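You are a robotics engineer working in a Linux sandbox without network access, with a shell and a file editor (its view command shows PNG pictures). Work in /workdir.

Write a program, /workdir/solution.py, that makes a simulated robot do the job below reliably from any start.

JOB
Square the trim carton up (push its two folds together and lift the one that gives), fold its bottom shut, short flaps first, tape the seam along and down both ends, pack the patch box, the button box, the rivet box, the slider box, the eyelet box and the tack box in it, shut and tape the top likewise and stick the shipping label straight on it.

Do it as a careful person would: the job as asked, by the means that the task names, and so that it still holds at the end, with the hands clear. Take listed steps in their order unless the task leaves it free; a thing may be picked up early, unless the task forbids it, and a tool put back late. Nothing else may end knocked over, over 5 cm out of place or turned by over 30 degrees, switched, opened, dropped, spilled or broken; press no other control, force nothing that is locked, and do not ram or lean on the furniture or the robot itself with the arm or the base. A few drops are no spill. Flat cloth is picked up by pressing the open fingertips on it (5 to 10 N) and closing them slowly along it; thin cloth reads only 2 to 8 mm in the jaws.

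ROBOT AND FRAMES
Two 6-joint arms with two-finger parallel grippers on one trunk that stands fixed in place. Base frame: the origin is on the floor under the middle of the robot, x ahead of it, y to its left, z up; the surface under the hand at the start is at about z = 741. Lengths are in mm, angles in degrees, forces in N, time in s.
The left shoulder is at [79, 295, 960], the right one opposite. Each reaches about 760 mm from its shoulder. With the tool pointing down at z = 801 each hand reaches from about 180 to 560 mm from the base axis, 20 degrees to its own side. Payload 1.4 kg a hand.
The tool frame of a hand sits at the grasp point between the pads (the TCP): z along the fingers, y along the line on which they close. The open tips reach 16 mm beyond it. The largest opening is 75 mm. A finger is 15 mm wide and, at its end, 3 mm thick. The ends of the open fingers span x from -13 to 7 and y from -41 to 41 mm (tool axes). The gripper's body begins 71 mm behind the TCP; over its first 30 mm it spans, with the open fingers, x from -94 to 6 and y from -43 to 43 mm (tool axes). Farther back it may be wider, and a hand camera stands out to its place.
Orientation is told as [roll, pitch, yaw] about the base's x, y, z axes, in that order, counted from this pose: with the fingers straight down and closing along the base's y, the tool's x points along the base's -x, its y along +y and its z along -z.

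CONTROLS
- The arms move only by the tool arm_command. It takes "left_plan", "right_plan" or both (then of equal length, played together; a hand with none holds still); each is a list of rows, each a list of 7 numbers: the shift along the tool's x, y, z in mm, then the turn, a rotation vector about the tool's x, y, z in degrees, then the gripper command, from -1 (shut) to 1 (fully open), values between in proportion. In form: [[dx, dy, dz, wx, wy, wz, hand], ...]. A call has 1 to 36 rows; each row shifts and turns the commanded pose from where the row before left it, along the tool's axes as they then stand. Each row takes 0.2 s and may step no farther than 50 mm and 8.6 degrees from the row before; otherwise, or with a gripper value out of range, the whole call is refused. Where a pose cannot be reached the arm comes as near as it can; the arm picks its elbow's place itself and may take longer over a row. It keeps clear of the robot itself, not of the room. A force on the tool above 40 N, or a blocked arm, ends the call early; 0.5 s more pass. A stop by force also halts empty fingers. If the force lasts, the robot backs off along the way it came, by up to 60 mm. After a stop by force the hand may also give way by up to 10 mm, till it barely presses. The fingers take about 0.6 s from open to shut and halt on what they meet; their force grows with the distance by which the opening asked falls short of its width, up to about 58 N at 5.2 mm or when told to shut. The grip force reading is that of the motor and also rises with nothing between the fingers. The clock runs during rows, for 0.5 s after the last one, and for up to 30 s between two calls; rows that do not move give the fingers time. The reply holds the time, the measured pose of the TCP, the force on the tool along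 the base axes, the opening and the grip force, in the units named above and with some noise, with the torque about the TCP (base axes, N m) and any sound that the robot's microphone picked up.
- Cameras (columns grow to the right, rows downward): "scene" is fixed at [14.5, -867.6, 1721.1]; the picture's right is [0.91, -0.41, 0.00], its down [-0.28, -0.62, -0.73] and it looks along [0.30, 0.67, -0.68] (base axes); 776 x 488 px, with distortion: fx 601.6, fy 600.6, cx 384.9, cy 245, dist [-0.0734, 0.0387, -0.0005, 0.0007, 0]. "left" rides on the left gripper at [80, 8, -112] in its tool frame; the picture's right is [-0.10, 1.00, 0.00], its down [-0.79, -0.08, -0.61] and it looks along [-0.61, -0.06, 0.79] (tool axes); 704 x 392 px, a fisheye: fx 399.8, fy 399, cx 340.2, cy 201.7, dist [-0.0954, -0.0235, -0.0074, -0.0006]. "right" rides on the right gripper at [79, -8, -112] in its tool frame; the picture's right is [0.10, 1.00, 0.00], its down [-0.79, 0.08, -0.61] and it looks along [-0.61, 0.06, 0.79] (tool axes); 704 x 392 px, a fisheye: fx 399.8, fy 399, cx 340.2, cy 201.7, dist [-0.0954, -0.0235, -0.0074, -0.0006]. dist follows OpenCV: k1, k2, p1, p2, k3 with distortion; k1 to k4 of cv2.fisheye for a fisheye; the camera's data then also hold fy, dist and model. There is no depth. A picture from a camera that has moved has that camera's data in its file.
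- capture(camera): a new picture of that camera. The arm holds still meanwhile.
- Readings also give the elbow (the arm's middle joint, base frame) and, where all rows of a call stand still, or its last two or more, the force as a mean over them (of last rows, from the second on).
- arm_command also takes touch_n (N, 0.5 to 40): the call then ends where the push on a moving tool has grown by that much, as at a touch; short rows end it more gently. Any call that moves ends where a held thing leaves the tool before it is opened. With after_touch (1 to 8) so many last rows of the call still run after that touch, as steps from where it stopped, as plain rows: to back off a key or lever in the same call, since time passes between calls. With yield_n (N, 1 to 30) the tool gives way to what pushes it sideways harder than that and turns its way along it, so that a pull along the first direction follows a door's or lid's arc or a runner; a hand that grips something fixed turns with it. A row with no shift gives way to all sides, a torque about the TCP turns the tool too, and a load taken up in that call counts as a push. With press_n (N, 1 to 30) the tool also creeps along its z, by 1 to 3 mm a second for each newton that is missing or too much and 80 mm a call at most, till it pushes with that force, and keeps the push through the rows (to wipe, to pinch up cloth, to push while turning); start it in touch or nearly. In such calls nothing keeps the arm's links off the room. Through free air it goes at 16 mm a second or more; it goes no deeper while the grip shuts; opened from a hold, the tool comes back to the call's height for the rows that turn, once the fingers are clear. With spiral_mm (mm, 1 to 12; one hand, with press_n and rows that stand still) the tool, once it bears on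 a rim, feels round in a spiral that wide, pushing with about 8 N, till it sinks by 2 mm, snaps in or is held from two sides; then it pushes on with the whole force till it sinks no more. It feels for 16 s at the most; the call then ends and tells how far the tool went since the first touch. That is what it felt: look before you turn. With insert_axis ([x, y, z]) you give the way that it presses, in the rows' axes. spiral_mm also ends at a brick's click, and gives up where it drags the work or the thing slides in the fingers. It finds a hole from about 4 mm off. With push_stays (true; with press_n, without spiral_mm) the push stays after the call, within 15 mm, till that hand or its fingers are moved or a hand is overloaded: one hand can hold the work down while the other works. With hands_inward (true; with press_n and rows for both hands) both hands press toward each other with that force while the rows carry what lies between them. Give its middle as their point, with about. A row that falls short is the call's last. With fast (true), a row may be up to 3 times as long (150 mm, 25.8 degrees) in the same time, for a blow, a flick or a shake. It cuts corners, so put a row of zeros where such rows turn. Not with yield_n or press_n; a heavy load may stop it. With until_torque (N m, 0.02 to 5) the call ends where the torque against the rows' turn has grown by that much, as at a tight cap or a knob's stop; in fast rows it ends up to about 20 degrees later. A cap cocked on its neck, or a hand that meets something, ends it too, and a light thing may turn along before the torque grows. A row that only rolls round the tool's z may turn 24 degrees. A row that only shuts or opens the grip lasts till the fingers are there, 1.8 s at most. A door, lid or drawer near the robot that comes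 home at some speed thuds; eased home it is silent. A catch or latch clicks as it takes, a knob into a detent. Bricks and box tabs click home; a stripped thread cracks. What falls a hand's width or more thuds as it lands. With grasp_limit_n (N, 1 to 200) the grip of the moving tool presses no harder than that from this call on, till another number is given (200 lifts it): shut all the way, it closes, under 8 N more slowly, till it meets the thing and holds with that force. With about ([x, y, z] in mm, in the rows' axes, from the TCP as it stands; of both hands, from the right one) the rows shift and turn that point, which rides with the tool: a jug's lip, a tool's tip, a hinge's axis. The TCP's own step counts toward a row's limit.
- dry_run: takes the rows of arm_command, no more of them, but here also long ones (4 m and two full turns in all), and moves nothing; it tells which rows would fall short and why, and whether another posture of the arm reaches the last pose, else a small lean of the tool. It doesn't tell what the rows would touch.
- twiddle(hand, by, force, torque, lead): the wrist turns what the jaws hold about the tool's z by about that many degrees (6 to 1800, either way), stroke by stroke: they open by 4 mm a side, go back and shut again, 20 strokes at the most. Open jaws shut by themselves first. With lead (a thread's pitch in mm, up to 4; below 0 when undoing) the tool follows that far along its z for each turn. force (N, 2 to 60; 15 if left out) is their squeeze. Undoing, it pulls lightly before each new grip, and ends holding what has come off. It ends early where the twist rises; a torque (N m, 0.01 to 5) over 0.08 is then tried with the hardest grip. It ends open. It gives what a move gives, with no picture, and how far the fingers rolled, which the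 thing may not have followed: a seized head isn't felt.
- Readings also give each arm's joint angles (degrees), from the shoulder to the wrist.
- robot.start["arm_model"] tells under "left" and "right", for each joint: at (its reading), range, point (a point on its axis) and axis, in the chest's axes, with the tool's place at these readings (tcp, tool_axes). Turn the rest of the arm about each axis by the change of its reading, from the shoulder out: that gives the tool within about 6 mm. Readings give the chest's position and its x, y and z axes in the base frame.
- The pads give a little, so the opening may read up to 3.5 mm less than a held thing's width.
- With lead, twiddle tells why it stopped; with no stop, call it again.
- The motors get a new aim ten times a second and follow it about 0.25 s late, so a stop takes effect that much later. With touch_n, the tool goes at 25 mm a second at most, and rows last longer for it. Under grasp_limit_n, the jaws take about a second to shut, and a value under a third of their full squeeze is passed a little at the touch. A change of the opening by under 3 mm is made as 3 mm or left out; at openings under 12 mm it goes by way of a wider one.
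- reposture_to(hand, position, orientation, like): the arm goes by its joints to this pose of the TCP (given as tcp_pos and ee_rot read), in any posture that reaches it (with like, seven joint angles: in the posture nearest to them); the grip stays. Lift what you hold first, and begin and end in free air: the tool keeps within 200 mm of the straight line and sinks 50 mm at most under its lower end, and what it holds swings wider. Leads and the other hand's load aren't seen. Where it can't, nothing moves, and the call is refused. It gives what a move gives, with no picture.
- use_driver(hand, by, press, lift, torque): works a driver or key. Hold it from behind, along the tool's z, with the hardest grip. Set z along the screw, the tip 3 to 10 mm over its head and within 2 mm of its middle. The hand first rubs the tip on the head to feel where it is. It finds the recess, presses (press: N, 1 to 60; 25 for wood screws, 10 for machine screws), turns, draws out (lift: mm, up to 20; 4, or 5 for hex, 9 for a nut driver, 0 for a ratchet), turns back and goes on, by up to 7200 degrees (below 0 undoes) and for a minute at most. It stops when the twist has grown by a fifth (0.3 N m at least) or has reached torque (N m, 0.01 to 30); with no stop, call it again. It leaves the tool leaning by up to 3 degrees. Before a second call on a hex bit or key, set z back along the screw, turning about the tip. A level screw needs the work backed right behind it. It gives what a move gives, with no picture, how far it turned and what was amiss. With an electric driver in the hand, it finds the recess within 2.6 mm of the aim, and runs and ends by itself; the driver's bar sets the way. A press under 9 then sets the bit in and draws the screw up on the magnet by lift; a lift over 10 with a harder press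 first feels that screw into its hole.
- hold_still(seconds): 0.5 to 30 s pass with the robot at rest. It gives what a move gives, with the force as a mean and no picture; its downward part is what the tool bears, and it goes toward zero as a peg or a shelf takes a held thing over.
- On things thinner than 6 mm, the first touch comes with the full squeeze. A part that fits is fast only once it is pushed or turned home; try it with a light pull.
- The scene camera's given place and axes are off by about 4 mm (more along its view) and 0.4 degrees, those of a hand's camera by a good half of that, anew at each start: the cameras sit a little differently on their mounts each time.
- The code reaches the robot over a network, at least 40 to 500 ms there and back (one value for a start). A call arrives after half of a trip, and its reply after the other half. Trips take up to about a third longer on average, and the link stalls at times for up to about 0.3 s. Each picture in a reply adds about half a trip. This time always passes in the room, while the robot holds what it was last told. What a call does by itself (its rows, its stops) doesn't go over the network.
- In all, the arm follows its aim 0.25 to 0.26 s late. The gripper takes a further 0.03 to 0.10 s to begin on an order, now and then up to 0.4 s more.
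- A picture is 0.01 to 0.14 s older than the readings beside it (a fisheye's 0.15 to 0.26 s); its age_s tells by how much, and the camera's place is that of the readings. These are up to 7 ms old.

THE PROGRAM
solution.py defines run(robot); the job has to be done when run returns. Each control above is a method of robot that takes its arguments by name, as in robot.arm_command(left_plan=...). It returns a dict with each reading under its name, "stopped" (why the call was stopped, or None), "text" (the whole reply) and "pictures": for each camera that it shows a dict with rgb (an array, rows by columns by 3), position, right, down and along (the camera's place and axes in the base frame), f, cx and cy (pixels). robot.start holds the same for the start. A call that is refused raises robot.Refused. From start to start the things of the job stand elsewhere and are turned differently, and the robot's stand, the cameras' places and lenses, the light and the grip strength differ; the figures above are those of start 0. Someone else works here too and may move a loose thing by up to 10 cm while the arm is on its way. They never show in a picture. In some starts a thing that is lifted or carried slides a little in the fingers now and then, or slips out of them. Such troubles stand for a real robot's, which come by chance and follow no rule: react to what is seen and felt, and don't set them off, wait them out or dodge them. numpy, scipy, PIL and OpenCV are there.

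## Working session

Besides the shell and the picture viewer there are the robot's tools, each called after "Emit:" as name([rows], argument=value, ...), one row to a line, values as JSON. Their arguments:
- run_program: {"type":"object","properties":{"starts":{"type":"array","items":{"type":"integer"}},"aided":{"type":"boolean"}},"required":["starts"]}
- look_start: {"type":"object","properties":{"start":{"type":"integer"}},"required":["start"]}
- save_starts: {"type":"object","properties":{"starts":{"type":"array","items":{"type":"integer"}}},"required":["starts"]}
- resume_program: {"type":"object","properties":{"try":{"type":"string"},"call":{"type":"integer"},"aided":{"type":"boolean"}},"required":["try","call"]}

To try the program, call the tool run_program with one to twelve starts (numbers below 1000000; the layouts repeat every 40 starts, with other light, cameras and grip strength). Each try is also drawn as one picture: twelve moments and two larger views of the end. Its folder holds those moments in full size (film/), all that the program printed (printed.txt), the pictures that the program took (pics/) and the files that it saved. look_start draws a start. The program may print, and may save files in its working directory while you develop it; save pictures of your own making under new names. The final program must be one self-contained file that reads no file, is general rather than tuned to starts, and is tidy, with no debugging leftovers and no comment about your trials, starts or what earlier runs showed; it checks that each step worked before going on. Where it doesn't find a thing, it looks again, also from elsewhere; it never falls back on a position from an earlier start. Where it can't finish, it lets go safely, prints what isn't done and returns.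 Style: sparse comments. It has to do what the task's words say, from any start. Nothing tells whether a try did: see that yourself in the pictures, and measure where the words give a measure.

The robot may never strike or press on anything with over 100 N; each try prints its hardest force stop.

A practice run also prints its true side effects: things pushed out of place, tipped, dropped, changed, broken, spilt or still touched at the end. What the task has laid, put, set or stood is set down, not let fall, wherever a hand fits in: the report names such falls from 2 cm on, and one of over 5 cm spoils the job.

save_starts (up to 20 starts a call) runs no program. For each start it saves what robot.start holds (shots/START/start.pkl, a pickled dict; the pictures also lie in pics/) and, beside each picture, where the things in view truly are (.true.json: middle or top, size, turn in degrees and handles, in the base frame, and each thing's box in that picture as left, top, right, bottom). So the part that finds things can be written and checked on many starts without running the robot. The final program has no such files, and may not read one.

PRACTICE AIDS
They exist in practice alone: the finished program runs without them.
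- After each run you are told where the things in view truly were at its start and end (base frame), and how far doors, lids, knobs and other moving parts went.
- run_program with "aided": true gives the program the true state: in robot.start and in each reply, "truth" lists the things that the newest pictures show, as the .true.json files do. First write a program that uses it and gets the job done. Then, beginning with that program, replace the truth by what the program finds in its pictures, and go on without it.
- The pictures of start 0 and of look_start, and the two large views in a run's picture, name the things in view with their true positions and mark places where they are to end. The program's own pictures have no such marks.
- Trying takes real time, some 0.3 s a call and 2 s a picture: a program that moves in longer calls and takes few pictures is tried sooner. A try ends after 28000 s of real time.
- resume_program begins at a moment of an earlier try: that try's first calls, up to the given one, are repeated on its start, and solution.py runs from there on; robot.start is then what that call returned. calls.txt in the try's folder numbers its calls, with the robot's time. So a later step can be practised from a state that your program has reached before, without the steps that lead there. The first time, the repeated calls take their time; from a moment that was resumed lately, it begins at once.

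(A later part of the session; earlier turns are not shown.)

Emit:
run_program(starts=[260,261,262,263,264,265,266,267,268,269], aided=true)

```text
start 260: the program ran to its end; ended at 1419 s after 674 calls; force stops 0; side effects: none; picture: runs/134_start260/film.png
truly, at the start (base frame, mm): patch box middle [600.0, 406.0, 758.0], turned -180.0 degrees; trim carton inside top [441.0, 37.0, 829.0], turned -105.0 degrees; button box middle [335.0, 288.0, 757.0], turned 57.0 degrees; rivet box middle [458.0, 455.0, 755.0], turned 175.0 degrees; slider box middle [722.0, 297.0, 755.0], turned -174.0 degrees; eyelet box middle [452.0, 304.0, 754.0], turned 16.0 degrees; tack box middle [591.0, 280.0, 754.0], turned 67.0 degrees; shipping label middle [609.0, -307.0, 815.0], turned -81.0 degrees; trim carton back bottom flap middle [349.0, -114.0, 753.0], turned to 0.0 degrees (shut 90.0, open 0.0); trim carton right bottom flap middle [343.0, -149.0, 746.0], turned to -0.0 degrees (shut 90.0, open 0.0); trim carton front bottom flap middle [394.0, 50.0, 743.0], turned to 0.0 degrees (shut 90.0, open 0.0); trim carton left bottom flap middle [407.0, 83.0, 750.0], turned to 0.0 degrees (shut 90.0, open 0.0); trim carton back wall middle [439.0, -139.0, 753.0], turned to 178.0 degrees (shut 90.0, open 0.0); trim carton right wall middle [430.0, -173.0, 746.0], turned to 2.0 degrees (shut 90.0, open 0.0); trim carton left wall middle [494.0, 59.0, 750.0], turned to 2.0 degrees (shut 90.0, open 0.0); trim carton back top flap middle [530.0, -163.0, 753.0], turned to 0.0 degrees (shut 90.0, open 0.0)
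truly, at the end (base frame, mm): trim carton middle [506.0, -15.0, 793.0], turned -103.0 degrees; shipping label middle [373.0, 10.0, 846.0], turned -13.0 degrees; trim carton right top flap middle [402.0, -75.0, 836.0], turned to 95.4 degrees (shut 90.0, open 0.0); trim carton back top flap middle [378.0, 8.0, 844.0], turned to 90.3 degrees (shut 90.0, open 0.0); trim carton right wall middle [393.0, -117.0, 793.0], turned to 87.7 degrees (shut 90.0, open 0.0); trim carton left top flap middle [441.0, 78.0, 837.0], turned to 94.9 degrees (shut 90.0, open 0.0); trim carton back wall middle [336.0, 18.0, 793.0], turned to 92.3 degrees (shut 90.0, open 0.0); trim carton front top flap middle [464.0, -5.0, 844.0], turned to 90.3 degrees (shut 90.0, open 0.0); trim carton left wall middle [449.0, 120.0, 793.0], turned to 87.7 degrees (shut 90.0, open 0.0)
truly, parts that move: trim carton back bottom flap turns from 90 (shut) to 0 (open) degrees: 0 at the start, 0 to 90.4 on the way, 90 at the end; trim carton right bottom flap turns from 90 (shut) to 0 (open) degrees: -0 at the start, -0 to 160.7 on the way, 90.1 at the end; trim carton front bottom flap turns from 90 (shut) to 0 (open) degrees: 0 at the start, -0.8 to 90.5 on the way, 90 at the end; trim carton left bottom flap turns from 90 (shut) to 0 (open) degrees: 0 at the start, 0 to 167.6 on the way, 94.9 at the end; trim carton back wall turns from 90 (shut) to 0 (open) degrees: 178 at the start, 45 to 178 on the way, 92.3 at the end; trim carton right wall turns from 90 (shut) to 0 (open) degrees: 2 at the start, 2 to 135 on the way, 87.7 at the end; trim carton left wall turns from 90 (shut) to 0 (open) degrees: 2 at the start, 2 to 135 on the way, 87.7 at the end; trim carton back top flap turns from 90 (shut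) to 0 (open) degrees: 0 at the start, -1.6 to 90.4 on the way, 90.3 at the end

start 261: the program ran to its end; ended at 1474 s after 779 calls; force stops 0; side effects: none; picture: runs/134_start261/film.png
truly, at the start (base frame, mm): trim carton middle [407.0, -54.0, 743.0], turned -78.0 degrees; patch box middle [707.0, 342.0, 758.0], turned 56.0 degrees; trim carton inside top [363.0, -63.0, 829.0], turned -78.0 degrees; button box middle [399.0, 181.0, 757.0], turned -58.0 degrees; rivet box middle [512.0, 215.0, 755.0], turned -110.0 degrees; slider box middle [602.0, 207.0, 755.0], turned -64.0 degrees; eyelet box middle [695.0, -37.0, 754.0], turned 0.0 degrees; tack box middle [362.0, 320.0, 754.0], turned 60.0 degrees; shipping label middle [588.0, -416.0, 815.0], turned -83.0 degrees; trim carton front bottom flap middle [315.0, -73.0, 743.0], turned to 0.0 degrees (shut 90.0, open 0.0); trim carton left bottom flap middle [312.0, -38.0, 750.0], turned to 0.0 degrees (shut 90.0, open 0.0); trim carton left wall middle [400.0, -19.0, 750.0], turned to 2.0 degrees (shut 90.0, open 0.0); trim carton back bottom flap middle [350.0, -239.0, 753.0], turned to 0.0 degrees (shut 90.0, open 0.0); trim carton back wall middle [442.0, -220.0, 753.0], turned to 178.0 degrees (shut 90.0, open 0.0); trim carton right bottom flap middle [361.0, -273.0, 746.0], turned to -0.0 degrees (shut 90.0, open 0.0); trim carton right wall middle [449.0, -255.0, 746.0], turned to 2.0 degrees (shut 90.0, open 0.0)
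truly, at the end (base frame, mm): trim carton middle [506.0, -18.0, 793.0], turned -105.0 degrees; shipping label middle [376.0, 16.0, 846.0], turned -13.0 degrees; trim carton back top flap middle [378.0, 9.0, 844.0], turned to 90.3 degrees (shut 90.0, open 0.0); trim carton right top flap middle [399.0, -75.0, 835.0], turned to 96.7 degrees (shut 90.0, open 0.0); trim carton left top flap middle [443.0, 77.0, 836.0], turned to 95.1 degrees (shut 90.0, open 0.0); trim carton right wall middle [390.0, -117.0, 793.0], turned to 87.7 degrees (shut 90.0, open 0.0); trim carton back wall middle [336.0, 20.0, 793.0], turned to 92.3 degrees (shut 90.0, open 0.0); trim carton left wall middle [452.0, 119.0, 793.0], turned to 87.7 degrees (shut 90.0, open 0.0); trim carton front top flap middle [464.0, -7.0, 844.0], turned to 90.3 degrees (shut 90.0, open 0.0)
truly, parts that move: trim carton front bottom flap turns from 90 (shut) to 0 (open) degrees: 0 at the start, -0.3 to 90.3 on the way, 90 at the end; trim carton left bottom flap turns from 90 (shut) to 0 (open) degrees: 0 at the start, 0 to 160.2 on the way, 89.7 at the end; trim carton left wall turns from 90 (shut) to 0 (open) degrees: 2 at the start, 2 to 135 on the way, 87.7 at the end; trim carton back bottom flap turns from 90 (shut) to 0 (open) degrees: 0 at the start, 0 to 90.5 on the way, 90 at the end; trim carton back wall turns from 90 (shut) to 0 (open) degrees: 178 at the start, 45 to 178 on the way, 92.3 at the end; trim carton right bottom flap turns from 90 (shut) to 0 (open) degrees: -0 at the start, -0 to 160.5 on the way, 90 at the end; trim carton right wall turns from 90 (shut) to 0 (open) degrees: 2 at the start, 2 to 135 on the way, 87.7 at the end; trim carton left top flap turns from 90 (shut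) to 0 (open) degrees: 0 at the start, 0 to 164 on the way, 95.1 at the end

start 262: the program ran to its end; ended at 1318 s after 710 calls; force stops 0; side effects: none; picture: runs/134_start262/film.png
truly, at the start (base frame, mm): trim carton middle [351.0, 40.0, 743.0], turned -108.0 degrees; patch box middle [509.0, 376.0, 758.0], turned -151.0 degrees; trim carton inside top [309.0, 54.0, 829.0], turned -108.0 degrees; button box middle [219.0, 426.0, 757.0], turned -101.0 degrees; rivet box middle [273.0, 282.0, 755.0], turned -153.0 degrees; slider box middle [375.0, 470.0, 755.0], turned 63.0 degrees; eyelet box middle [475.0, 259.0, 754.0], turned -130.0 degrees; tack box middle [391.0, 335.0, 754.0], turned -129.0 degrees; shipping label middle [442.0, -306.0, 815.0], turned -90.0 degrees; trim carton back bottom flap middle [210.0, -93.0, 753.0], turned to 0.0 degrees (shut 90.0, open 0.0); trim carton front bottom flap middle [262.0, 69.0, 743.0], turned to 0.0 degrees (shut 90.0, open 0.0); trim carton back wall middle [299.0, -122.0, 753.0], turned to 178.0 degrees (shut 90.0, open 0.0); trim carton left bottom flap middle [276.0, 101.0, 750.0], turned to 0.0 degrees (shut 90.0, open 0.0); trim carton left wall middle [362.0, 74.0, 750.0], turned to 2.0 degrees (shut 90.0, open 0.0); trim carton right bottom flap middle [203.0, -128.0, 746.0], turned to -0.0 degrees (shut 90.0, open 0.0); trim carton right wall middle [288.0, -155.0, 746.0], turned to 2.0 degrees (shut 90.0, open 0.0)
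truly, at the end (base frame, mm): trim carton middle [506.0, -17.0, 793.0], turned -105.0 degrees; shipping label middle [377.0, 13.0, 846.0], turned -15.0 degrees; trim carton right top flap middle [399.0, -73.0, 836.0], turned to 96.0 degrees (shut 90.0, open 0.0); trim carton back top flap middle [378.0, 11.0, 844.0], turned to 90.3 degrees (shut 90.0, open 0.0); trim carton right wall middle [389.0, -115.0, 793.0], turned to 87.7 degrees (shut 90.0, open 0.0); trim carton left top flap middle [443.0, 78.0, 837.0], turned to 94.1 degrees (shut 90.0, open 0.0); trim carton back wall middle [336.0, 22.0, 793.0], turned to 92.3 degrees (shut 90.0, open 0.0); trim carton front top flap middle [464.0, -6.0, 844.0], turned to 90.3 degrees (shut 90.0, open 0.0); trim carton left wall middle [453.0, 120.0, 793.0], turned to 87.7 degrees (shut 90.0, open 0.0); label feeder middle [503.0, -306.0, 777.0], turned -90.0 degrees
truly, parts that move: trim carton back bottom flap turns from 90 (shut) to 0 (open) degrees: 0 at the start, 0 to 90.5 on the way, 90 at the end; trim carton front bottom flap turns from 90 (shut) to 0 (open) degrees: 0 at the start, -1.2 to 90.4 on the way, 90 at the end; trim carton back wall turns from 90 (shut) to 0 (open) degrees: 178 at the start, 45 to 178 on the way, 92.3 at the end; trim carton left bottom flap turns from 90 (shut) to 0 (open) degrees: 0 at the start, 0 to 164.8 on the way, 89.7 at the end; trim carton left wall turns from 90 (shut) to 0 (open) degrees: 2 at the start, 2 to 135 on the way, 87.7 at the end; trim carton right bottom flap turns from 90 (shut) to 0 (open) degrees: -0 at the start, -0 to 161.3 on the way, 94 at the end; trim carton right wall turns from 90 (shut) to 0 (open) degrees: 2 at the start, 2 to 135 on the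 way, 87.7 at the end; trim carton back top flap turns from 90 (shut) to 0 (open) degrees: 0 at the start, -1.5 to 90.4 on the way, 90.3 at the end

start 263: the program ran to its end; ended at 1286 s after 700 calls; force stops 0; side effects: none; picture: runs/134_start263/film.png
truly, at the start (base frame, mm): trim carton middle [460.0, -61.0, 743.0], turned -72.0 degrees; patch box middle [503.0, 221.0, 758.0], turned -41.0 degrees; trim carton inside top [418.0, -74.0, 829.0], turned -72.0 degrees; button box middle [357.0, 200.0, 757.0], turned -105.0 degrees; rivet box middle [670.0, 300.0, 755.0], turned -25.0 degrees; slider box middle [331.0, 340.0, 755.0], turned 25.0 degrees; eyelet box middle [462.0, 351.0, 754.0], turned -170.0 degrees; tack box middle [631.0, 195.0, 754.0], turned 17.0 degrees; shipping label middle [540.0, -406.0, 815.0], turned -89.0 degrees; trim carton left bottom flap middle [364.0, -55.0, 750.0], turned to 0.0 degrees (shut 90.0, open 0.0); trim carton front bottom flap middle [371.0, -89.0, 743.0], turned to 0.0 degrees (shut 90.0, open 0.0); trim carton left wall middle [449.0, -27.0, 750.0], turned to 2.0 degrees (shut 90.0, open 0.0); trim carton left top flap middle [535.0, 0.0, 750.0], turned to 0.0 degrees (shut 90.0, open 0.0); trim carton back bottom flap middle [422.0, -251.0, 753.0], turned to 0.0 degrees (shut 90.0, open 0.0); trim carton front top flap middle [549.0, -32.0, 743.0], turned to 0.0 degrees (shut 90.0, open 0.0); trim carton right bottom flap middle [437.0, -284.0, 746.0], turned to -0.0 degrees (shut 90.0, open 0.0)
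truly, at the end (base frame, mm): trim carton middle [505.0, -17.0, 793.0], turned -105.0 degrees; shipping label middle [373.0, 11.0, 846.0], turned -14.0 degrees; trim carton right top flap middle [399.0, -74.0, 835.0], turned to 96.5 degrees (shut 90.0, open 0.0); trim carton back top flap middle [377.0, 10.0, 844.0], turned to 90.3 degrees (shut 90.0, open 0.0); trim carton left top flap middle [441.0, 78.0, 838.0], turned to 93.5 degrees (shut 90.0, open 0.0); trim carton right wall middle [389.0, -116.0, 793.0], turned to 87.7 degrees (shut 90.0, open 0.0); trim carton back wall middle [335.0, 20.0, 793.0], turned to 92.3 degrees (shut 90.0, open 0.0); trim carton left wall middle [450.0, 120.0, 793.0], turned to 87.7 degrees (shut 90.0, open 0.0); trim carton front top flap middle [463.0, -6.0, 844.0], turned to 90.3 degrees (shut 90.0, open 0.0); trim carton front bottom flap middle [463.0, -6.0, 743.0], turned to 90.0 degrees (shut 90.0, open 0.0)
truly, parts that move: trim carton left bottom flap turns from 90 (shut) to 0 (open) degrees: 0 at the start, 0 to 161.1 on the way, 90 at the end; trim carton front bottom flap turns from 90 (shut) to 0 (open) degrees: 0 at the start, -1.6 to 90.4 on the way, 90 at the end; trim carton left wall turns from 90 (shut) to 0 (open) degrees: 2 at the start, 2 to 135 on the way, 87.7 at the end; trim carton left top flap turns from 90 (shut) to 0 (open) degrees: 0 at the start, 0 to 162.4 on the way, 93.5 at the end; trim carton back bottom flap turns from 90 (shut) to 0 (open) degrees: 0 at the start, 0 to 90.5 on the way, 90 at the end; trim carton front top flap turns from 90 (shut) to 0 (open) degrees: 0 at the start, 0 to 90.4 on the way, 90.3 at the end; trim carton right bottom flap turns from 90 (shut) to 0 (open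) degrees: -0 at the start, -0 to 161.2 on the way, 90 at the end; trim carton back wall turns from 90 (shut) to 0 (open) degrees: 178 at the start, 45 to 178 on the way, 92.3 at the end

start 264: the program ran to its end; ended at 1412 s after 760 calls; force stops 0; side effects: none; picture: runs/134_start264/film.png
truly, at the start (base frame, mm): trim carton middle [444.0, -103.0, 743.0], turned -91.0 degrees; patch box middle [391.0, 174.0, 758.0], turned -150.0 degrees; trim carton inside top [399.0, -103.0, 829.0], turned -91.0 degrees; button box middle [543.0, 339.0, 757.0], turned 177.0 degrees; rivet box middle [368.0, 309.0, 755.0], turned -6.0 degrees; slider box middle [553.0, 167.0, 755.0], turned 70.0 degrees; eyelet box middle [625.0, -3.0, 754.0], turned 176.0 degrees; tack box middle [638.0, -121.0, 754.0], turned 151.0 degrees; shipping label middle [486.0, -451.0, 815.0], turned -95.0 degrees; trim carton left bottom flap middle [354.0, -67.0, 750.0], turned to 0.0 degrees (shut 90.0, open 0.0); trim carton front bottom flap middle [350.0, -102.0, 743.0], turned to 0.0 degrees (shut 90.0, open 0.0); trim carton left wall middle [444.0, -68.0, 750.0], turned to 2.0 degrees (shut 90.0, open 0.0); trim carton back bottom flap middle [348.0, -272.0, 753.0], turned to 0.0 degrees (shut 90.0, open 0.0); trim carton right bottom flap middle [352.0, -307.0, 746.0], turned to -0.0 degrees (shut 90.0, open 0.0); trim carton back wall middle [442.0, -273.0, 753.0], turned to 178.0 degrees (shut 90.0, open 0.0); trim carton left top flap middle [534.0, -69.0, 750.0], turned to 0.0 degrees (shut 90.0, open 0.0)
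truly, at the end (base frame, mm): trim carton middle [504.0, -13.0, 793.0], turned -103.0 degrees; shipping label middle [374.0, 14.0, 846.0], turned -14.0 degrees; trim carton right top flap middle [400.0, -74.0, 835.0], turned to 96.4 degrees (shut 90.0, open 0.0); trim carton back top flap middle [376.0, 10.0, 844.0], turned to 90.3 degrees (shut 90.0, open 0.0); trim carton left top flap middle [438.0, 79.0, 839.0], turned to 91.9 degrees (shut 90.0, open 0.0); trim carton right wall middle [392.0, -116.0, 793.0], turned to 87.7 degrees (shut 90.0, open 0.0); trim carton back wall middle [334.0, 19.0, 793.0], turned to 92.3 degrees (shut 90.0, open 0.0); trim carton front top flap middle [462.0, -4.0, 844.0], turned to 90.2 degrees (shut 90.0, open 0.0); trim carton left wall middle [446.0, 122.0, 793.0], turned to 87.7 degrees (shut 90.0, open 0.0); trim carton left bottom flap middle [438.0, 79.0, 751.0], turned to 95.2 degrees (shut 90.0, open 0.0); trim carton front bottom flap middle [462.0, -4.0, 743.0], turned to 90.0 degrees (shut 90.0, open 0.0)
truly, parts that move: trim carton left bottom flap turns from 90 (shut) to 0 (open) degrees: 0 at the start, 0 to 169.7 on the way, 95.2 at the end; trim carton front bottom flap turns from 90 (shut) to 0 (open) degrees: 0 at the start, -0.7 to 90.5 on the way, 90 at the end; trim carton left wall turns from 90 (shut) to 0 (open) degrees: 2 at the start, 2 to 135 on the way, 87.7 at the end; trim carton back bottom flap turns from 90 (shut) to 0 (open) degrees: 0 at the start, -0.7 to 90.5 on the way, 90 at the end; trim carton right bottom flap turns from 90 (shut) to 0 (open) degrees: -0 at the start, -0 to 159.7 on the way, 93.2 at the end; trim carton back wall turns from 90 (shut) to 0 (open) degrees: 178 at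 the start, 45 to 178 on the way, 92.3 at the end; trim carton left top flap turns from 90 (shut) to 0 (open) degrees: 0 at the start, 0 to 159.8 on the way, 91.9 at the end; trim carton front top flap turns from 90 (shut) to 0 (open) degrees: 0 at the start, 0 to 90.3 on the way, 90.2 at the end

start 265: the program ran to its end; ended at 1561 s after 789 calls; force stops 0; side effects: none; picture: runs/134_start265/film.png
truly, at the start (base frame, mm): trim carton middle [405.0, 69.0, 743.0], turned -64.0 degrees; patch box middle [658.0, 414.0, 758.0], turned -2.0 degrees; trim carton inside top [365.0, 50.0, 829.0], turned -64.0 degrees; button box middle [369.0, 289.0, 757.0], turned -88.0 degrees; rivet box middle [364.0, 493.0, 755.0], turned -153.0 degrees; slider box middle [489.0, 301.0, 755.0], turned -87.0 degrees; eyelet box middle [424.0, 394.0, 754.0], turned 47.0 degrees; tack box middle [283.0, 299.0, 754.0], turned -55.0 degrees; shipping label middle [547.0, -315.0, 815.0], turned -83.0 degrees; trim carton front bottom flap middle [321.0, 29.0, 743.0], turned to 0.0 degrees (shut 90.0, open 0.0); trim carton left bottom flap middle [309.0, 62.0, 750.0], turned to 0.0 degrees (shut 90.0, open 0.0); trim carton back bottom flap middle [395.0, -124.0, 753.0], turned to 0.0 degrees (shut 90.0, open 0.0); trim carton left wall middle [390.0, 101.0, 750.0], turned to 2.0 degrees (shut 90.0, open 0.0); trim carton right bottom flap middle [414.0, -154.0, 746.0], turned to -0.0 degrees (shut 90.0, open 0.0); trim carton back wall middle [479.0, -84.0, 753.0], turned to 178.0 degrees (shut 90.0, open 0.0); trim carton right wall middle [495.0, -115.0, 746.0], turned to 2.0 degrees (shut 90.0, open 0.0)
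truly, at the end (base frame, mm): trim carton middle [505.0, -21.0, 793.0], turned -105.0 degrees; shipping label middle [374.0, 11.0, 846.0], turned -17.0 degrees; trim carton right top flap middle [399.0, -77.0, 836.0], turned to 96.1 degrees (shut 90.0, open 0.0); trim carton back top flap middle [378.0, 7.0, 844.0], turned to 90.3 degrees (shut 90.0, open 0.0); trim carton right wall middle [389.0, -118.0, 793.0], turned to 87.7 degrees (shut 90.0, open 0.0); trim carton left top flap middle [443.0, 75.0, 835.0], turned to 97.1 degrees (shut 90.0, open 0.0); trim carton back wall middle [336.0, 19.0, 793.0], turned to 92.3 degrees (shut 90.0, open 0.0); trim carton front top flap middle [464.0, -9.0, 844.0], turned to 90.3 degrees (shut 90.0, open 0.0); trim carton left wall middle [453.0, 117.0, 793.0], turned to 87.7 degrees (shut 90.0, open 0.0)
truly, parts that move: trim carton front bottom flap turns from 90 (shut) to 0 (open) degrees: 0 at the start, -0.2 to 90.4 on the way, 90 at the end; trim carton left bottom flap turns from 90 (shut) to 0 (open) degrees: 0 at the start, 0 to 165.3 on the way, 93.2 at the end; trim carton back bottom flap turns from 90 (shut) to 0 (open) degrees: 0 at the start, 0 to 90.4 on the way, 90 at the end; trim carton left wall turns from 90 (shut) to 0 (open) degrees: 2 at the start, 2 to 135 on the way, 87.7 at the end; trim carton right bottom flap turns from 90 (shut) to 0 (open) degrees: -0 at the start, -0.1 to 159.8 on the way, 92.3 at the end; trim carton back wall turns from 90 (shut) to 0 (open) degrees: 178 at the start, 45 to 178 on the way, 92.3 at the end; trim carton right wall turns from 90 (shut) to 0 (open) degrees: 2 at the start, 2 to 135 on the way, 87.7 at the end; trim carton back top flap turns from 90 (shut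) to 0 (open) degrees: 0 at the start, -0.5 to 90.5 on the way, 90.3 at the end

start 266: the program ran to its end; ended at 1479 s after 768 calls; force stops 0; side effects: tc rivet was dropped, not set down; rivet box was let fall 7 cm into its place; picture: runs/134_start266/film.png
truly, at the start (base frame, mm): trim carton middle [329.0, -57.0, 743.0], turned -92.0 degrees; patch box middle [499.0, 194.0, 758.0], turned -75.0 degrees; trim carton inside top [284.0, -55.0, 829.0], turned -92.0 degrees; button box middle [372.0, 200.0, 757.0], turned -105.0 degrees; rivet box middle [266.0, 307.0, 755.0], turned -115.0 degrees; slider box middle [270.0, 142.0, 756.0], turned -19.0 degrees; eyelet box middle [442.0, 280.0, 754.0], turned 96.0 degrees; tack box middle [556.0, -178.0, 755.0], turned -2.0 degrees; shipping label middle [568.0, -332.0, 815.0], turned -114.0 degrees; trim carton left bottom flap middle [240.0, -19.0, 750.0], turned to 0.0 degrees (shut 90.0, open 0.0); trim carton front bottom flap middle [235.0, -54.0, 743.0], turned to 0.0 degrees (shut 90.0, open 0.0); trim carton left wall middle [330.0, -22.0, 750.0], turned to 2.0 degrees (shut 90.0, open 0.0); trim carton back bottom flap middle [228.0, -223.0, 753.0], turned to 0.0 degrees (shut 90.0, open 0.0); trim carton left top flap middle [420.0, -26.0, 750.0], turned to 0.0 degrees (shut 90.0, open 0.0); trim carton back wall middle [322.0, -227.0, 753.0], turned to 178.0 degrees (shut 90.0, open 0.0); trim carton front top flap middle [423.0, -61.0, 743.0], turned to 0.0 degrees (shut 90.0, open 0.0)
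truly, at the end (base frame, mm): trim carton middle [477.0, 12.0, 793.0], turned -105.0 degrees; patch box middle [427.0, 25.0, 763.0], turned -104.0 degrees; button box middle [364.0, 41.0, 762.0], turned 76.0 degrees; rivet box middle [441.0, 326.0, 771.0], turned -132.0 degrees; slider box middle [432.0, 380.0, 755.0], turned -59.0 degrees; eyelet box middle [369.0, 301.0, 754.0], turned -15.0 degrees; tack box middle [490.0, 301.0, 754.0], turned 88.0 degrees; shipping label middle [568.0, -332.0, 815.0], turned -114.0 degrees; trim carton right top flap middle [360.0, -86.0, 883.0], turned to -0.3 degrees (shut 90.0, open 0.0); trim carton back top flap middle [307.0, 52.0, 887.0], turned to -1.0 degrees (shut 90.0, open 0.0); trim carton right wall middle [360.0, -86.0, 793.0], turned to 87.7 degrees (shut 90.0, open 0.0); trim carton front top flap middle [477.0, 12.0, 887.0], turned to 0.7 degrees (shut 90.0, open 0.0); trim carton back wall middle [308.0, 51.0, 793.0], turned to 92.3 degrees (shut 90.0, open 0.0); trim carton right bottom flap middle [370.0, -44.0, 748.0], turned to 92.2 degrees (shut 90.0, open 0.0); folded small jeans middle [303.0, 878.0, 779.0], turned -179.0 degrees; folded small jeans middle [309.0, 869.0, 753.0], turned 179.0 degrees
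truly, parts that move: trim carton left bottom flap turns from 90 (shut) to 0 (open) degrees: 0 at the start, 0 to 160.9 on the way, 90.6 at the end; trim carton front bottom flap turns from 90 (shut) to 0 (open) degrees: 0 at the start, -1.1 to 90.4 on the way, 90.3 at the end; trim carton left wall turns from 90 (shut) to 0 (open) degrees: 2 at the start, 2 to 135 on the way, 87.7 at the end; trim carton back bottom flap turns from 90 (shut) to 0 (open) degrees: 0 at the start, -0.4 to 90.5 on the way, 90.3 at the end; trim carton left top flap turns from 90 (shut) to 0 (open) degrees: 0 at the start, 0 to 2.1 on the way, 1.2 at the end; trim carton back wall turns from 90 (shut) to 0 (open) degrees: 178 at the start, 45 to 178 on the way, 92.3 at the end; trim carton front top flap turns from 90 (shut) to 0 (open) degrees: 0 at the start, 0 to 2.8 on the way, 0.7 at the end; trim carton back top flap turns from 90 (shut) to 0 (open) degrees: 0 at the start, -1 to 2.6 on the way, -1 at the end

start 267: the program ran to its end; ended at 1410 s after 759 calls; force stops 0; side effects: none; picture: runs/134_start267/film.png
truly, at the start (base frame, mm): trim carton middle [358.0, -94.0, 743.0], turned -97.0 degrees; patch box middle [630.0, 1.0, 759.0], turned -123.0 degrees; trim carton inside top [313.0, -89.0, 829.0], turned -97.0 degrees; button box middle [591.0, 176.0, 757.0], turned 175.0 degrees; rivet box middle [543.0, 350.0, 755.0], turned 138.0 degrees; slider box middle [363.0, 131.0, 755.0], turned 74.0 degrees; eyelet box middle [480.0, 169.0, 754.0], turned -88.0 degrees; tack box middle [634.0, -105.0, 754.0], turned -122.0 degrees; shipping label middle [522.0, -450.0, 815.0], turned -93.0 degrees; trim carton left wall middle [362.0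, -59.0, 750.0], turned to 2.0 degrees (shut 90.0, open 0.0); trim carton front bottom flap middle [264.0, -83.0, 743.0], turned to 0.0 degrees (shut 90.0, open 0.0); trim carton left bottom flap middle [272.0, -48.0, 750.0], turned to 0.0 degrees (shut 90.0, open 0.0); trim carton back wall middle [338.0, -263.0, 753.0], turned to 178.0 degrees (shut 90.0, open 0.0); trim carton back bottom flap middle [245.0, -252.0, 753.0], turned to 0.0 degrees (shut 90.0, open 0.0); trim carton front top flap middle [451.0, -105.0, 743.0], turned to 0.0 degrees (shut 90.0, open 0.0); trim carton left top flap middle [451.0, -69.0, 750.0], turned to 0.0 degrees (shut 90.0, open 0.0)
truly, at the end (base frame, mm): trim carton middle [508.0, -13.0, 793.0], turned -101.0 degrees; shipping label middle [377.0, 8.0, 846.0], turned -13.0 degrees; trim carton right top flap middle [406.0, -77.0, 835.0], turned to 96.5 degrees (shut 90.0, open 0.0); trim carton back top flap middle [379.0, 6.0, 844.0], turned to 90.3 degrees (shut 90.0, open 0.0); trim carton left top flap middle [440.0, 77.0, 838.0], turned to 93.2 degrees (shut 90.0, open 0.0); trim carton right wall middle [399.0, -119.0, 793.0], turned to 87.7 degrees (shut 90.0, open 0.0); trim carton front top flap middle [466.0, -5.0, 844.0], turned to 90.2 degrees (shut 90.0, open 0.0); trim carton back wall middle [337.0, 14.0, 793.0], turned to 92.3 degrees (shut 90.0, open 0.0); trim carton left wall middle [446.0, 120.0, 793.0], turned to 87.7 degrees (shut 90.0, open 0.0); trim carton front bottom flap middle [466.0, -5.0, 743.0], turned to 90.0 degrees (shut 90.0, open 0.0)
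truly, parts that move: trim carton left wall turns from 90 (shut) to 0 (open) degrees: 2 at the start, 2 to 135 on the way, 87.7 at the end; trim carton front bottom flap turns from 90 (shut) to 0 (open) degrees: 0 at the start, -0.9 to 90.4 on the way, 90 at the end; trim carton left bottom flap turns from 90 (shut) to 0 (open) degrees: 0 at the start, 0 to 163.2 on the way, 90.3 at the end; trim carton back wall turns from 90 (shut) to 0 (open) degrees: 178 at the start, 45 to 178 on the way, 92.3 at the end; trim carton back bottom flap turns from 90 (shut) to 0 (open) degrees: 0 at the start, 0 to 90.4 on the way, 90 at the end; trim carton front top flap turns from 90 (shut) to 0 (open) degrees: 0 at the start, 0 to 90.4 on the way, 90.2 at the end; trim carton left top flap turns from 90 (shut) to 0 (open) degrees: 0 at the start, 0 to 162.6 on the way, 93.2 at the end; trim carton back top flap turns from 90 (shut) to 0 (open) degrees: 0 at the start, -1.5 to 90.5 on the way, 90.3 at the end

start 268: the program ran to its end; ended at 1446 s after 684 calls; force stops 0; side effects: none; picture: runs/134_start268/film.png
truly, at the start (base frame, mm): patch box middle [588.0, 268.0, 758.0], turned 47.0 degrees; trim carton inside top [380.0, -25.0, 829.0], turned -90.0 degrees; button box middle [306.0, 362.0, 757.0], turned -8.0 degrees; rivet box middle [419.0, 371.0, 755.0], turned 21.0 degrees; slider box middle [433.0, 172.0, 755.0], turned 129.0 degrees; eyelet box middle [612.0, 160.0, 754.0], turned 173.0 degrees; tack box middle [327.0, 160.0, 754.0], turned 177.0 degrees; shipping label middle [500.0, -415.0, 815.0], turned -90.0 degrees; trim carton back bottom flap middle [331.0, -195.0, 753.0], turned to 0.0 degrees (shut 90.0, open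 0.0); trim carton front bottom flap middle [331.0, -25.0, 743.0], turned to 0.0 degrees (shut 90.0, open 0.0); trim carton left bottom flap middle [335.0, 10.0, 750.0], turned to 0.0 degrees (shut 90.0, open 0.0); trim carton right bottom flap middle [335.0, -230.0, 746.0], turned to -0.0 degrees (shut 90.0, open 0.0); trim carton back wall middle [425.0, -195.0, 753.0], turned to 178.0 degrees (shut 90.0, open 0.0); trim carton left wall middle [425.0, 10.0, 750.0], turned to 2.0 degrees (shut 90.0, open 0.0); trim carton right wall middle [425.0, -230.0, 746.0], turned to 2.0 degrees (shut 90.0, open 0.0); trim carton back top flap middle [519.0, -195.0, 753.0], turned to 0.0 degrees (shut 90.0, open 0.0)
truly, at the end (base frame, mm): trim carton middle [507.0, -14.0, 793.0], turned -103.0 degrees; shipping label middle [375.0, 9.0, 846.0], turned -13.0 degrees; trim carton right top flap middle [402.0, -74.0, 836.0], turned to 94.9 degrees (shut 90.0, open 0.0); trim carton back top flap middle [378.0, 10.0, 844.0], turned to 90.3 degrees (shut 90.0, open 0.0); trim carton left top flap middle [441.0, 79.0, 835.0], turned to 96.6 degrees (shut 90.0, open 0.0); trim carton right wall middle [393.0, -116.0, 793.0], turned to 87.7 degrees (shut 90.0, open 0.0); trim carton back wall middle [336.0, 19.0, 793.0], turned to 92.3 degrees (shut 90.0, open 0.0); trim carton front top flap middle [465.0, -4.0, 844.0], turned to 90.3 degrees (shut 90.0, open 0.0); trim carton left wall middle [450.0, 121.0, 793.0], turned to 87.7 degrees (shut 90.0, open 0.0); trim carton front bottom flap middle [465.0, -4.0, 743.0], turned to 90.0 degrees (shut 90.0, open 0.0)
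truly, parts that move: trim carton back bottom flap turns from 90 (shut) to 0 (open) degrees: 0 at the start, 0 to 90.5 on the way, 90 at the end; trim carton front bottom flap turns from 90 (shut) to 0 (open) degrees: 0 at the start, -1.4 to 90.5 on the way, 90 at the end; trim carton left bottom flap turns from 90 (shut) to 0 (open) degrees: 0 at the start, 0 to 170.2 on the way, 96.5 at the end; trim carton right bottom flap turns from 90 (shut) to 0 (open) degrees: -0 at the start, -0 to 159.3 on the way, 93.2 at the end; trim carton back wall turns from 90 (shut) to 0 (open) degrees: 178 at the start, 45 to 178 on the way, 92.3 at the end; trim carton left wall turns from 90 (shut) to 0 (open) degrees: 2 at the start, 2 to 135 on the way, 87.7 at the end; trim carton right wall turns from 90 (shut) to 0 (open) degrees: 2 at the start, 2 to 135 on the way, 87.7 at the end; trim carton back top flap turns from 90 (shut) to 0 (open) degrees: 0 at the start, -1.8 to 90.4 on the way, 90.3 at the end

start 269: the program ran to its end; ended at 1365 s after 730 calls; force stops 0; side effects: none; picture: runs/134_start269/film.png
truly, at the start (base frame, mm): trim carton middle [404.0, -153.0, 743.0], turned -57.0 degrees; patch box middle [639.0, 219.0, 758.0], turned 32.0 degrees; trim carton inside top [366.0, -177.0, 829.0], turned -57.0 degrees; button box middle [277.0, 50.0, 758.0], turned 147.0 degrees; rivet box middle [398.0, 147.0, 755.0], turned -39.0 degrees; slider box middle [400.0, 60.0, 755.0], turned -149.0 degrees; eyelet box middle [616.0, 110.0, 754.0], turned 171.0 degrees; tack box middle [440.0, 312.0, 754.0], turned 123.0 degrees; shipping label middle [643.0, -555.0, 815.0], turned -51.0 degrees; trim carton left bottom flap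 middle [309.0, -172.0, 750.0], turned to 0.0 degrees (shut 90.0, open 0.0); trim carton front bottom flap middle [325.0, -204.0, 743.0], turned to 0.0 degrees (shut 90.0, open 0.0); trim carton left wall middle [385.0, -124.0, 750.0], turned to 2.0 degrees (shut 90.0, open 0.0); trim carton back bottom flap middle [417.0, -347.0, 753.0], turned to 0.0 degrees (shut 90.0, open 0.0); trim carton left top flap middle [460.0, -75.0, 750.0], turned to 0.0 degrees (shut 90.0, open 0.0); trim carton front top flap middle [483.0, -102.0, 743.0], turned to 0.0 degrees (shut 90.0, open 0.0); trim carton back wall middle [496.0, -296.0, 753.0], turned to 178.0 degrees (shut 90.0, open 0.0)
truly, at the end (base frame, mm): trim carton middle [503.0, -19.0, 793.0], turned -105.0 degrees; shipping label middle [370.0, 12.0, 846.0], turned -16.0 degrees; trim carton right top flap middle [396.0, -75.0, 836.0], turned to 96.2 degrees (shut 90.0, open 0.0); trim carton back top flap middle [376.0, 9.0, 844.0], turned to 90.3 degrees (shut 90.0, open 0.0); trim carton left top flap middle [441.0, 76.0, 838.0], turned to 92.5 degrees (shut 90.0, open 0.0); trim carton right wall middle [386.0, -116.0, 793.0], turned to 87.7 degrees (shut 90.0, open 0.0); trim carton back wall middle [334.0, 21.0, 793.0], turned to 92.3 degrees (shut 90.0, open 0.0); trim carton left wall middle [451.0, 118.0, 793.0], turned to 87.7 degrees (shut 90.0, open 0.0); trim carton front top flap middle [461.0, -7.0, 844.0], turned to 90.2 degrees (shut 90.0, open 0.0); trim carton front bottom flap middle [461.0, -7.0, 743.0], turned to 90.0 degrees (shut 90.0, open 0.0)
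truly, parts that move: trim carton left bottom flap turns from 90 (shut) to 0 (open) degrees: 0 at the start, 0 to 168.3 on the way, 94.3 at the end; trim carton front bottom flap turns from 90 (shut) to 0 (open) degrees: 0 at the start, -0.8 to 90.5 on the way, 90 at the end; trim carton left wall turns from 90 (shut) to 0 (open) degrees: 2 at the start, 2 to 135 on the way, 87.7 at the end; trim carton back bottom flap turns from 90 (shut) to 0 (open) degrees: 0 at the start, 0 to 90.5 on the way, 90 at the end; trim carton left top flap turns from 90 (shut) to 0 (open) degrees: 0 at the start, 0 to 160.5 on the way, 92.5 at the end; trim carton front top flap turns from 90 (shut) to 0 (open) degrees: 0 at the start, 0 to 90.3 on the way, 90.2 at the end; trim carton back wall turns from 90 (shut) to 0 (open) degrees: 178 at the start, 45 to 178 on the way, 92.3 at the end; trim carton back top flap turns from 90 (shut) to 0 (open) degrees: 0 at the start, -2 to 90.5 on the way, 90.3 at the end
```

```bash
cd /workdir && cp old/final_134.py solution.py; N=10 ./sm.sh 134 | grep -v "held thing left the tool" | cut -c1-170; n=$(grep -n "== 11" runs/134_start266/log.txt | cut -d: -f1); tail -n +$n runs/134_start266/log.txt | cut -c1-170 | head -50; ls runs/134_start266 | tail -22 | tr '\n' ' '; sed -n 125,160p src/f_job.py
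```

```text
-- 134_start260: == 20 press the label down: call 668, t=1406 (real 59)
-- 134_start261: == 20 press the label down: call 773, t=1462 (real 53)
#85 nudge left 64,-37,-67 depth 16 from [689.5 -35.2] by -4,-50,0 room 13
#97 nudge left 61,-61,-50 depth 16 from [697.8 -76.3] by 4,-30,0 room 16
#108 nudge right 72,19,-67 depth 16 from [ 702.8 -101.4] by -15,58,0 room 21
#120 nudge right 72,19,-67 depth 16 from [686.1 -48. ] by -14,58,0 room 17
#131 nudge right 72,19,-67 depth 16 from [677.6   2.3] by -6,29,0 room 15
-- 134_start262: == 20 press the label down: call 704, t=1306 (real 55)
-- 134_start263: == 20 press the label down: call 694, t=1274 (real 52)
#386 TROUBLE the rivet box lies otherwise than planned for pack>free>shift_one>pick>grasp:2115
-- 134_start264: == 20 press the label down: call 754, t=1401 (real 58)
#73 TROUBLE the eyelet box is not where it was make_room>clear_work_area>shift_one>leave_box>see_box:2079
#120 TROUBLE a held thing slipped out of the fingers make_room>clear_work_area>shift_one>pick>go>play:400
-- 134_start265: == 20 press the label down: call 783, t=1547 (real 56)
-- 134_start266: == 10 pack the button box: call 460, t=894 (real 29)
#388 TROUBLE a held thing slipped out of the fingers pack>put_in>travel>play:400
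#471 TROUBLE a held thing slipped out of the fingers pack>put_in>travel>play:400
#504 TROUBLE the rivet box is not to be seen recover>look_for_box>look_for:1513 sup 7,-11,223 7,-11,223
#537 TROUBLE the rivet box is not to be seen recover>look_for_box>look_for:1513 sup 6,-10,229 6,-10,229
#570 TROUBLE the rivet box is not to be seen recover>look_for_box>look_for:1513 sup 6,-11,226 6,-11,226
#603 TROUBLE the rivet box is not to be seen recover>look_for_box>look_for:1513 sup 7,-13,229 7,-13,229
#636 TROUBLE the rivet box is not to be seen recover>look_for_box>look_for:1513 sup 8,-14,203 8,-14,203
#669 TROUBLE the rivet box is not to be seen recover>look_for_box>look_for:1513 sup 8,-16,202 8,-16,202
-- 134_start267: == 20 press the label down: call 753, t=1399 (real 54)
#98 TROUBLE the tack box is not where it was make_room>clear_work_area>shift_one>pick>grasp>see_box_again>see_box:2079
#120 TROUBLE the tack box lies otherwise than planned for make_room>clear_work_area>shift_one>pick>grasp:2115
-- 134_start268: == 20 press the label down: call 678, t=1433 (real 62)
-- 134_start269: == 20 press the label down: call 724, t=1354 (real 56)
#66 TROUBLE the slider box is not where it was make_room>clear_work_area>shift_one>pick>grasp>see_box_again>see_box:2079
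#674 TROUBLE a pose is out of reach lay_label>take_label>reach:442
see_555_search.pkl see_570_search.pkl see_573_carton.pkl see_588_search.pkl see_603_search.pkl see_606_carton.pkl see_621_search.pkl see_636_search.pkl see_639_carton.pkl see_654_search.pkl see_669_search.pkl see_672_carton.pkl see_687_search.pkl see_702_search.pkl see_705_carton.pkl see_720_search.pkl see_735_search.pkl see_738_carton.pkl see_753_search.pkl see_768_search.pkl solution.py state.txt             if arms.holds[s] is not None:
                self.put_back(s)
            arms.release(s)
            if arms.clearance({side: arms.aim(side) for side in SIDES}, [s]) < 15 or arms.point(s, TIP)[2] < TABLE + 90:
                with suppress(HeldBack):
                    arms.go(rows=3, **{s: (*arms.pose(s), max(arms.grip[s], opening(arms.width(s) + 15)))})
                with suppress(HeldBack):
                    arms.go(step=15, **{s: arms.first_in_reach(s, back(arms.pose(s), 55), raised(arms.pose(s), 55), arms.pose(s))})

    def recover(self):
        """After a mishap: frees the hands, and looks again at the carton and at what was being handled."""
        if self.handled in BOXES and self.carton.end[2] > 0.5:
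            self.lost_over_carton |= distance([V(*self.arms.pose("left")[0][:2], TABLE + 50)], [self.carton.body()]) < 10
        self.let_go()
        if "unknown" in self.arms.room:
            return
        self.watch(2 if self.loose else 1)
        if self.handled == GUN:
            self.look_for_gun()
        elif self.handled:
            self.look_for_box(self.handled)
        self.handled = None

    # ------------------------------------------------------------ squaring and moving the carton

    def squaring_room(self, carton, *without):
        """The room for squaring the carton where it lies, and the pitch that keeps the right hand off the feeder."""
        arms = self.arms
        outline = np.array([carton.centre + carton.seam * u + carton.end * v for u in range(-208, 209, 52) for v in (-135, 0, 135)])
        with arms.supposing(OPEN, "carton", "table", *without):
            room = min(distance(outline, sum(arms.room.values(), [])), arms.ease("left", Squaring(carton).key_poses("left")), 22)
            right, pitch = arms.easiest("right", ((pitch, Squaring(carton, pitch).key_poses("right")) for pitch in range(0, -43, -6)), min(room, 14))
        return min(room, right), pitch or 0

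    def squaring_place(self, *without):
        def merit(carton):tail: invalid number of lines: ‘+’
```

View /workdir/runs/134_start266/film.png

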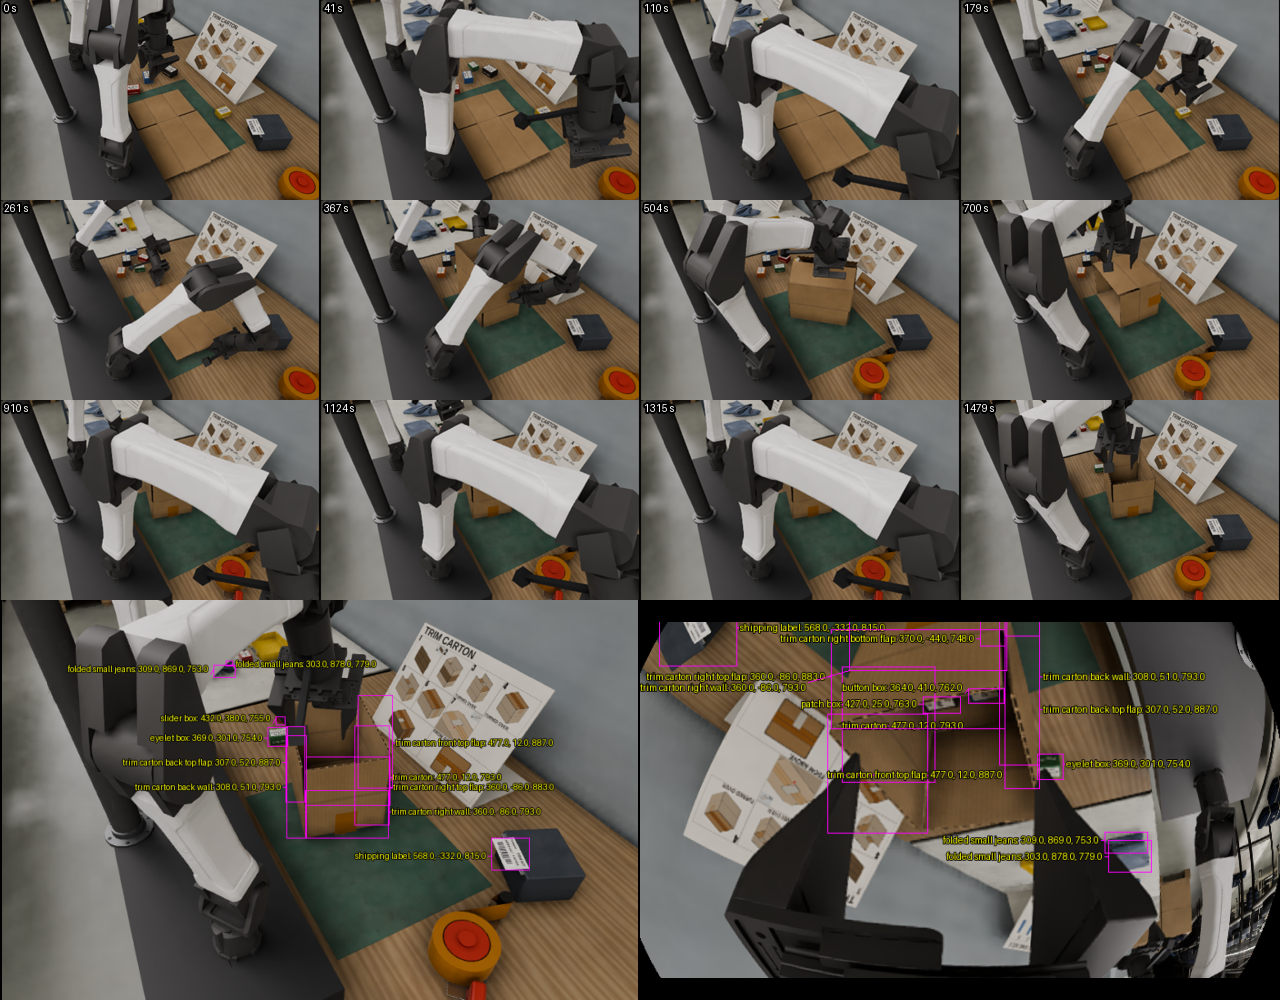

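```bash
cd /workdir/tmp && export OMP_NUM_THREADS=1 && cat > td.py <<'E'
exec(open('lib.py').read())
k,vs,a=load('/workdir/runs/134_start266/see_504_search.pkl')
T=seen(vs); print({n:t for n,t in T.items() if 'rivet' in n})
c=V(*T['rivet box']['centre']); ims=[]
near=showing(vs,c)[:6]
sh=box_about('rivet box',True,near,c).settled(near,(1,.5))[1]; b=box_of('rivet box',sh); print(I(b[0]),heading(b[1][:,0]),b[2]*2,sh.support(near))
tb=object.__new__(Table); tb.near,tb.left,tb.right=173,512,-777
print([I(p) for p in blobs(vs,'orange',TABLE+16,55,tb,16,30)])
for v in near:
    im=cv2.resize(v.rgb,None,fx=2,fy=2)
    for f in sh.sheets: draw(v,im,edges_of(f),(0,255,255),2)
    u=(v.project(c[None])[0]*2).astype(int); ims.append(im[max(u[1]-170,0):u[1]+170,max(u[0]-200,0):u[0]+200])
save('m.png',ims,3,0.8)
E
python3 td.py
```

```text
{'rivet box': {'name': 'rivet box', 'centre': [441.0, 326.0, 771.0], 'size': [60.0, 42.0, 30.0], 'yaw': -132.0, 'tilt': 41, 'foot_top_z': [740.0, 803.0]}}
442,325,762 40.00747691540244 [60. 30. 42.] (np.float64(0.022303560613410087), np.float64(-0.27179764190520683), np.float64(3.1404255319148935))
['465,320,757']
```

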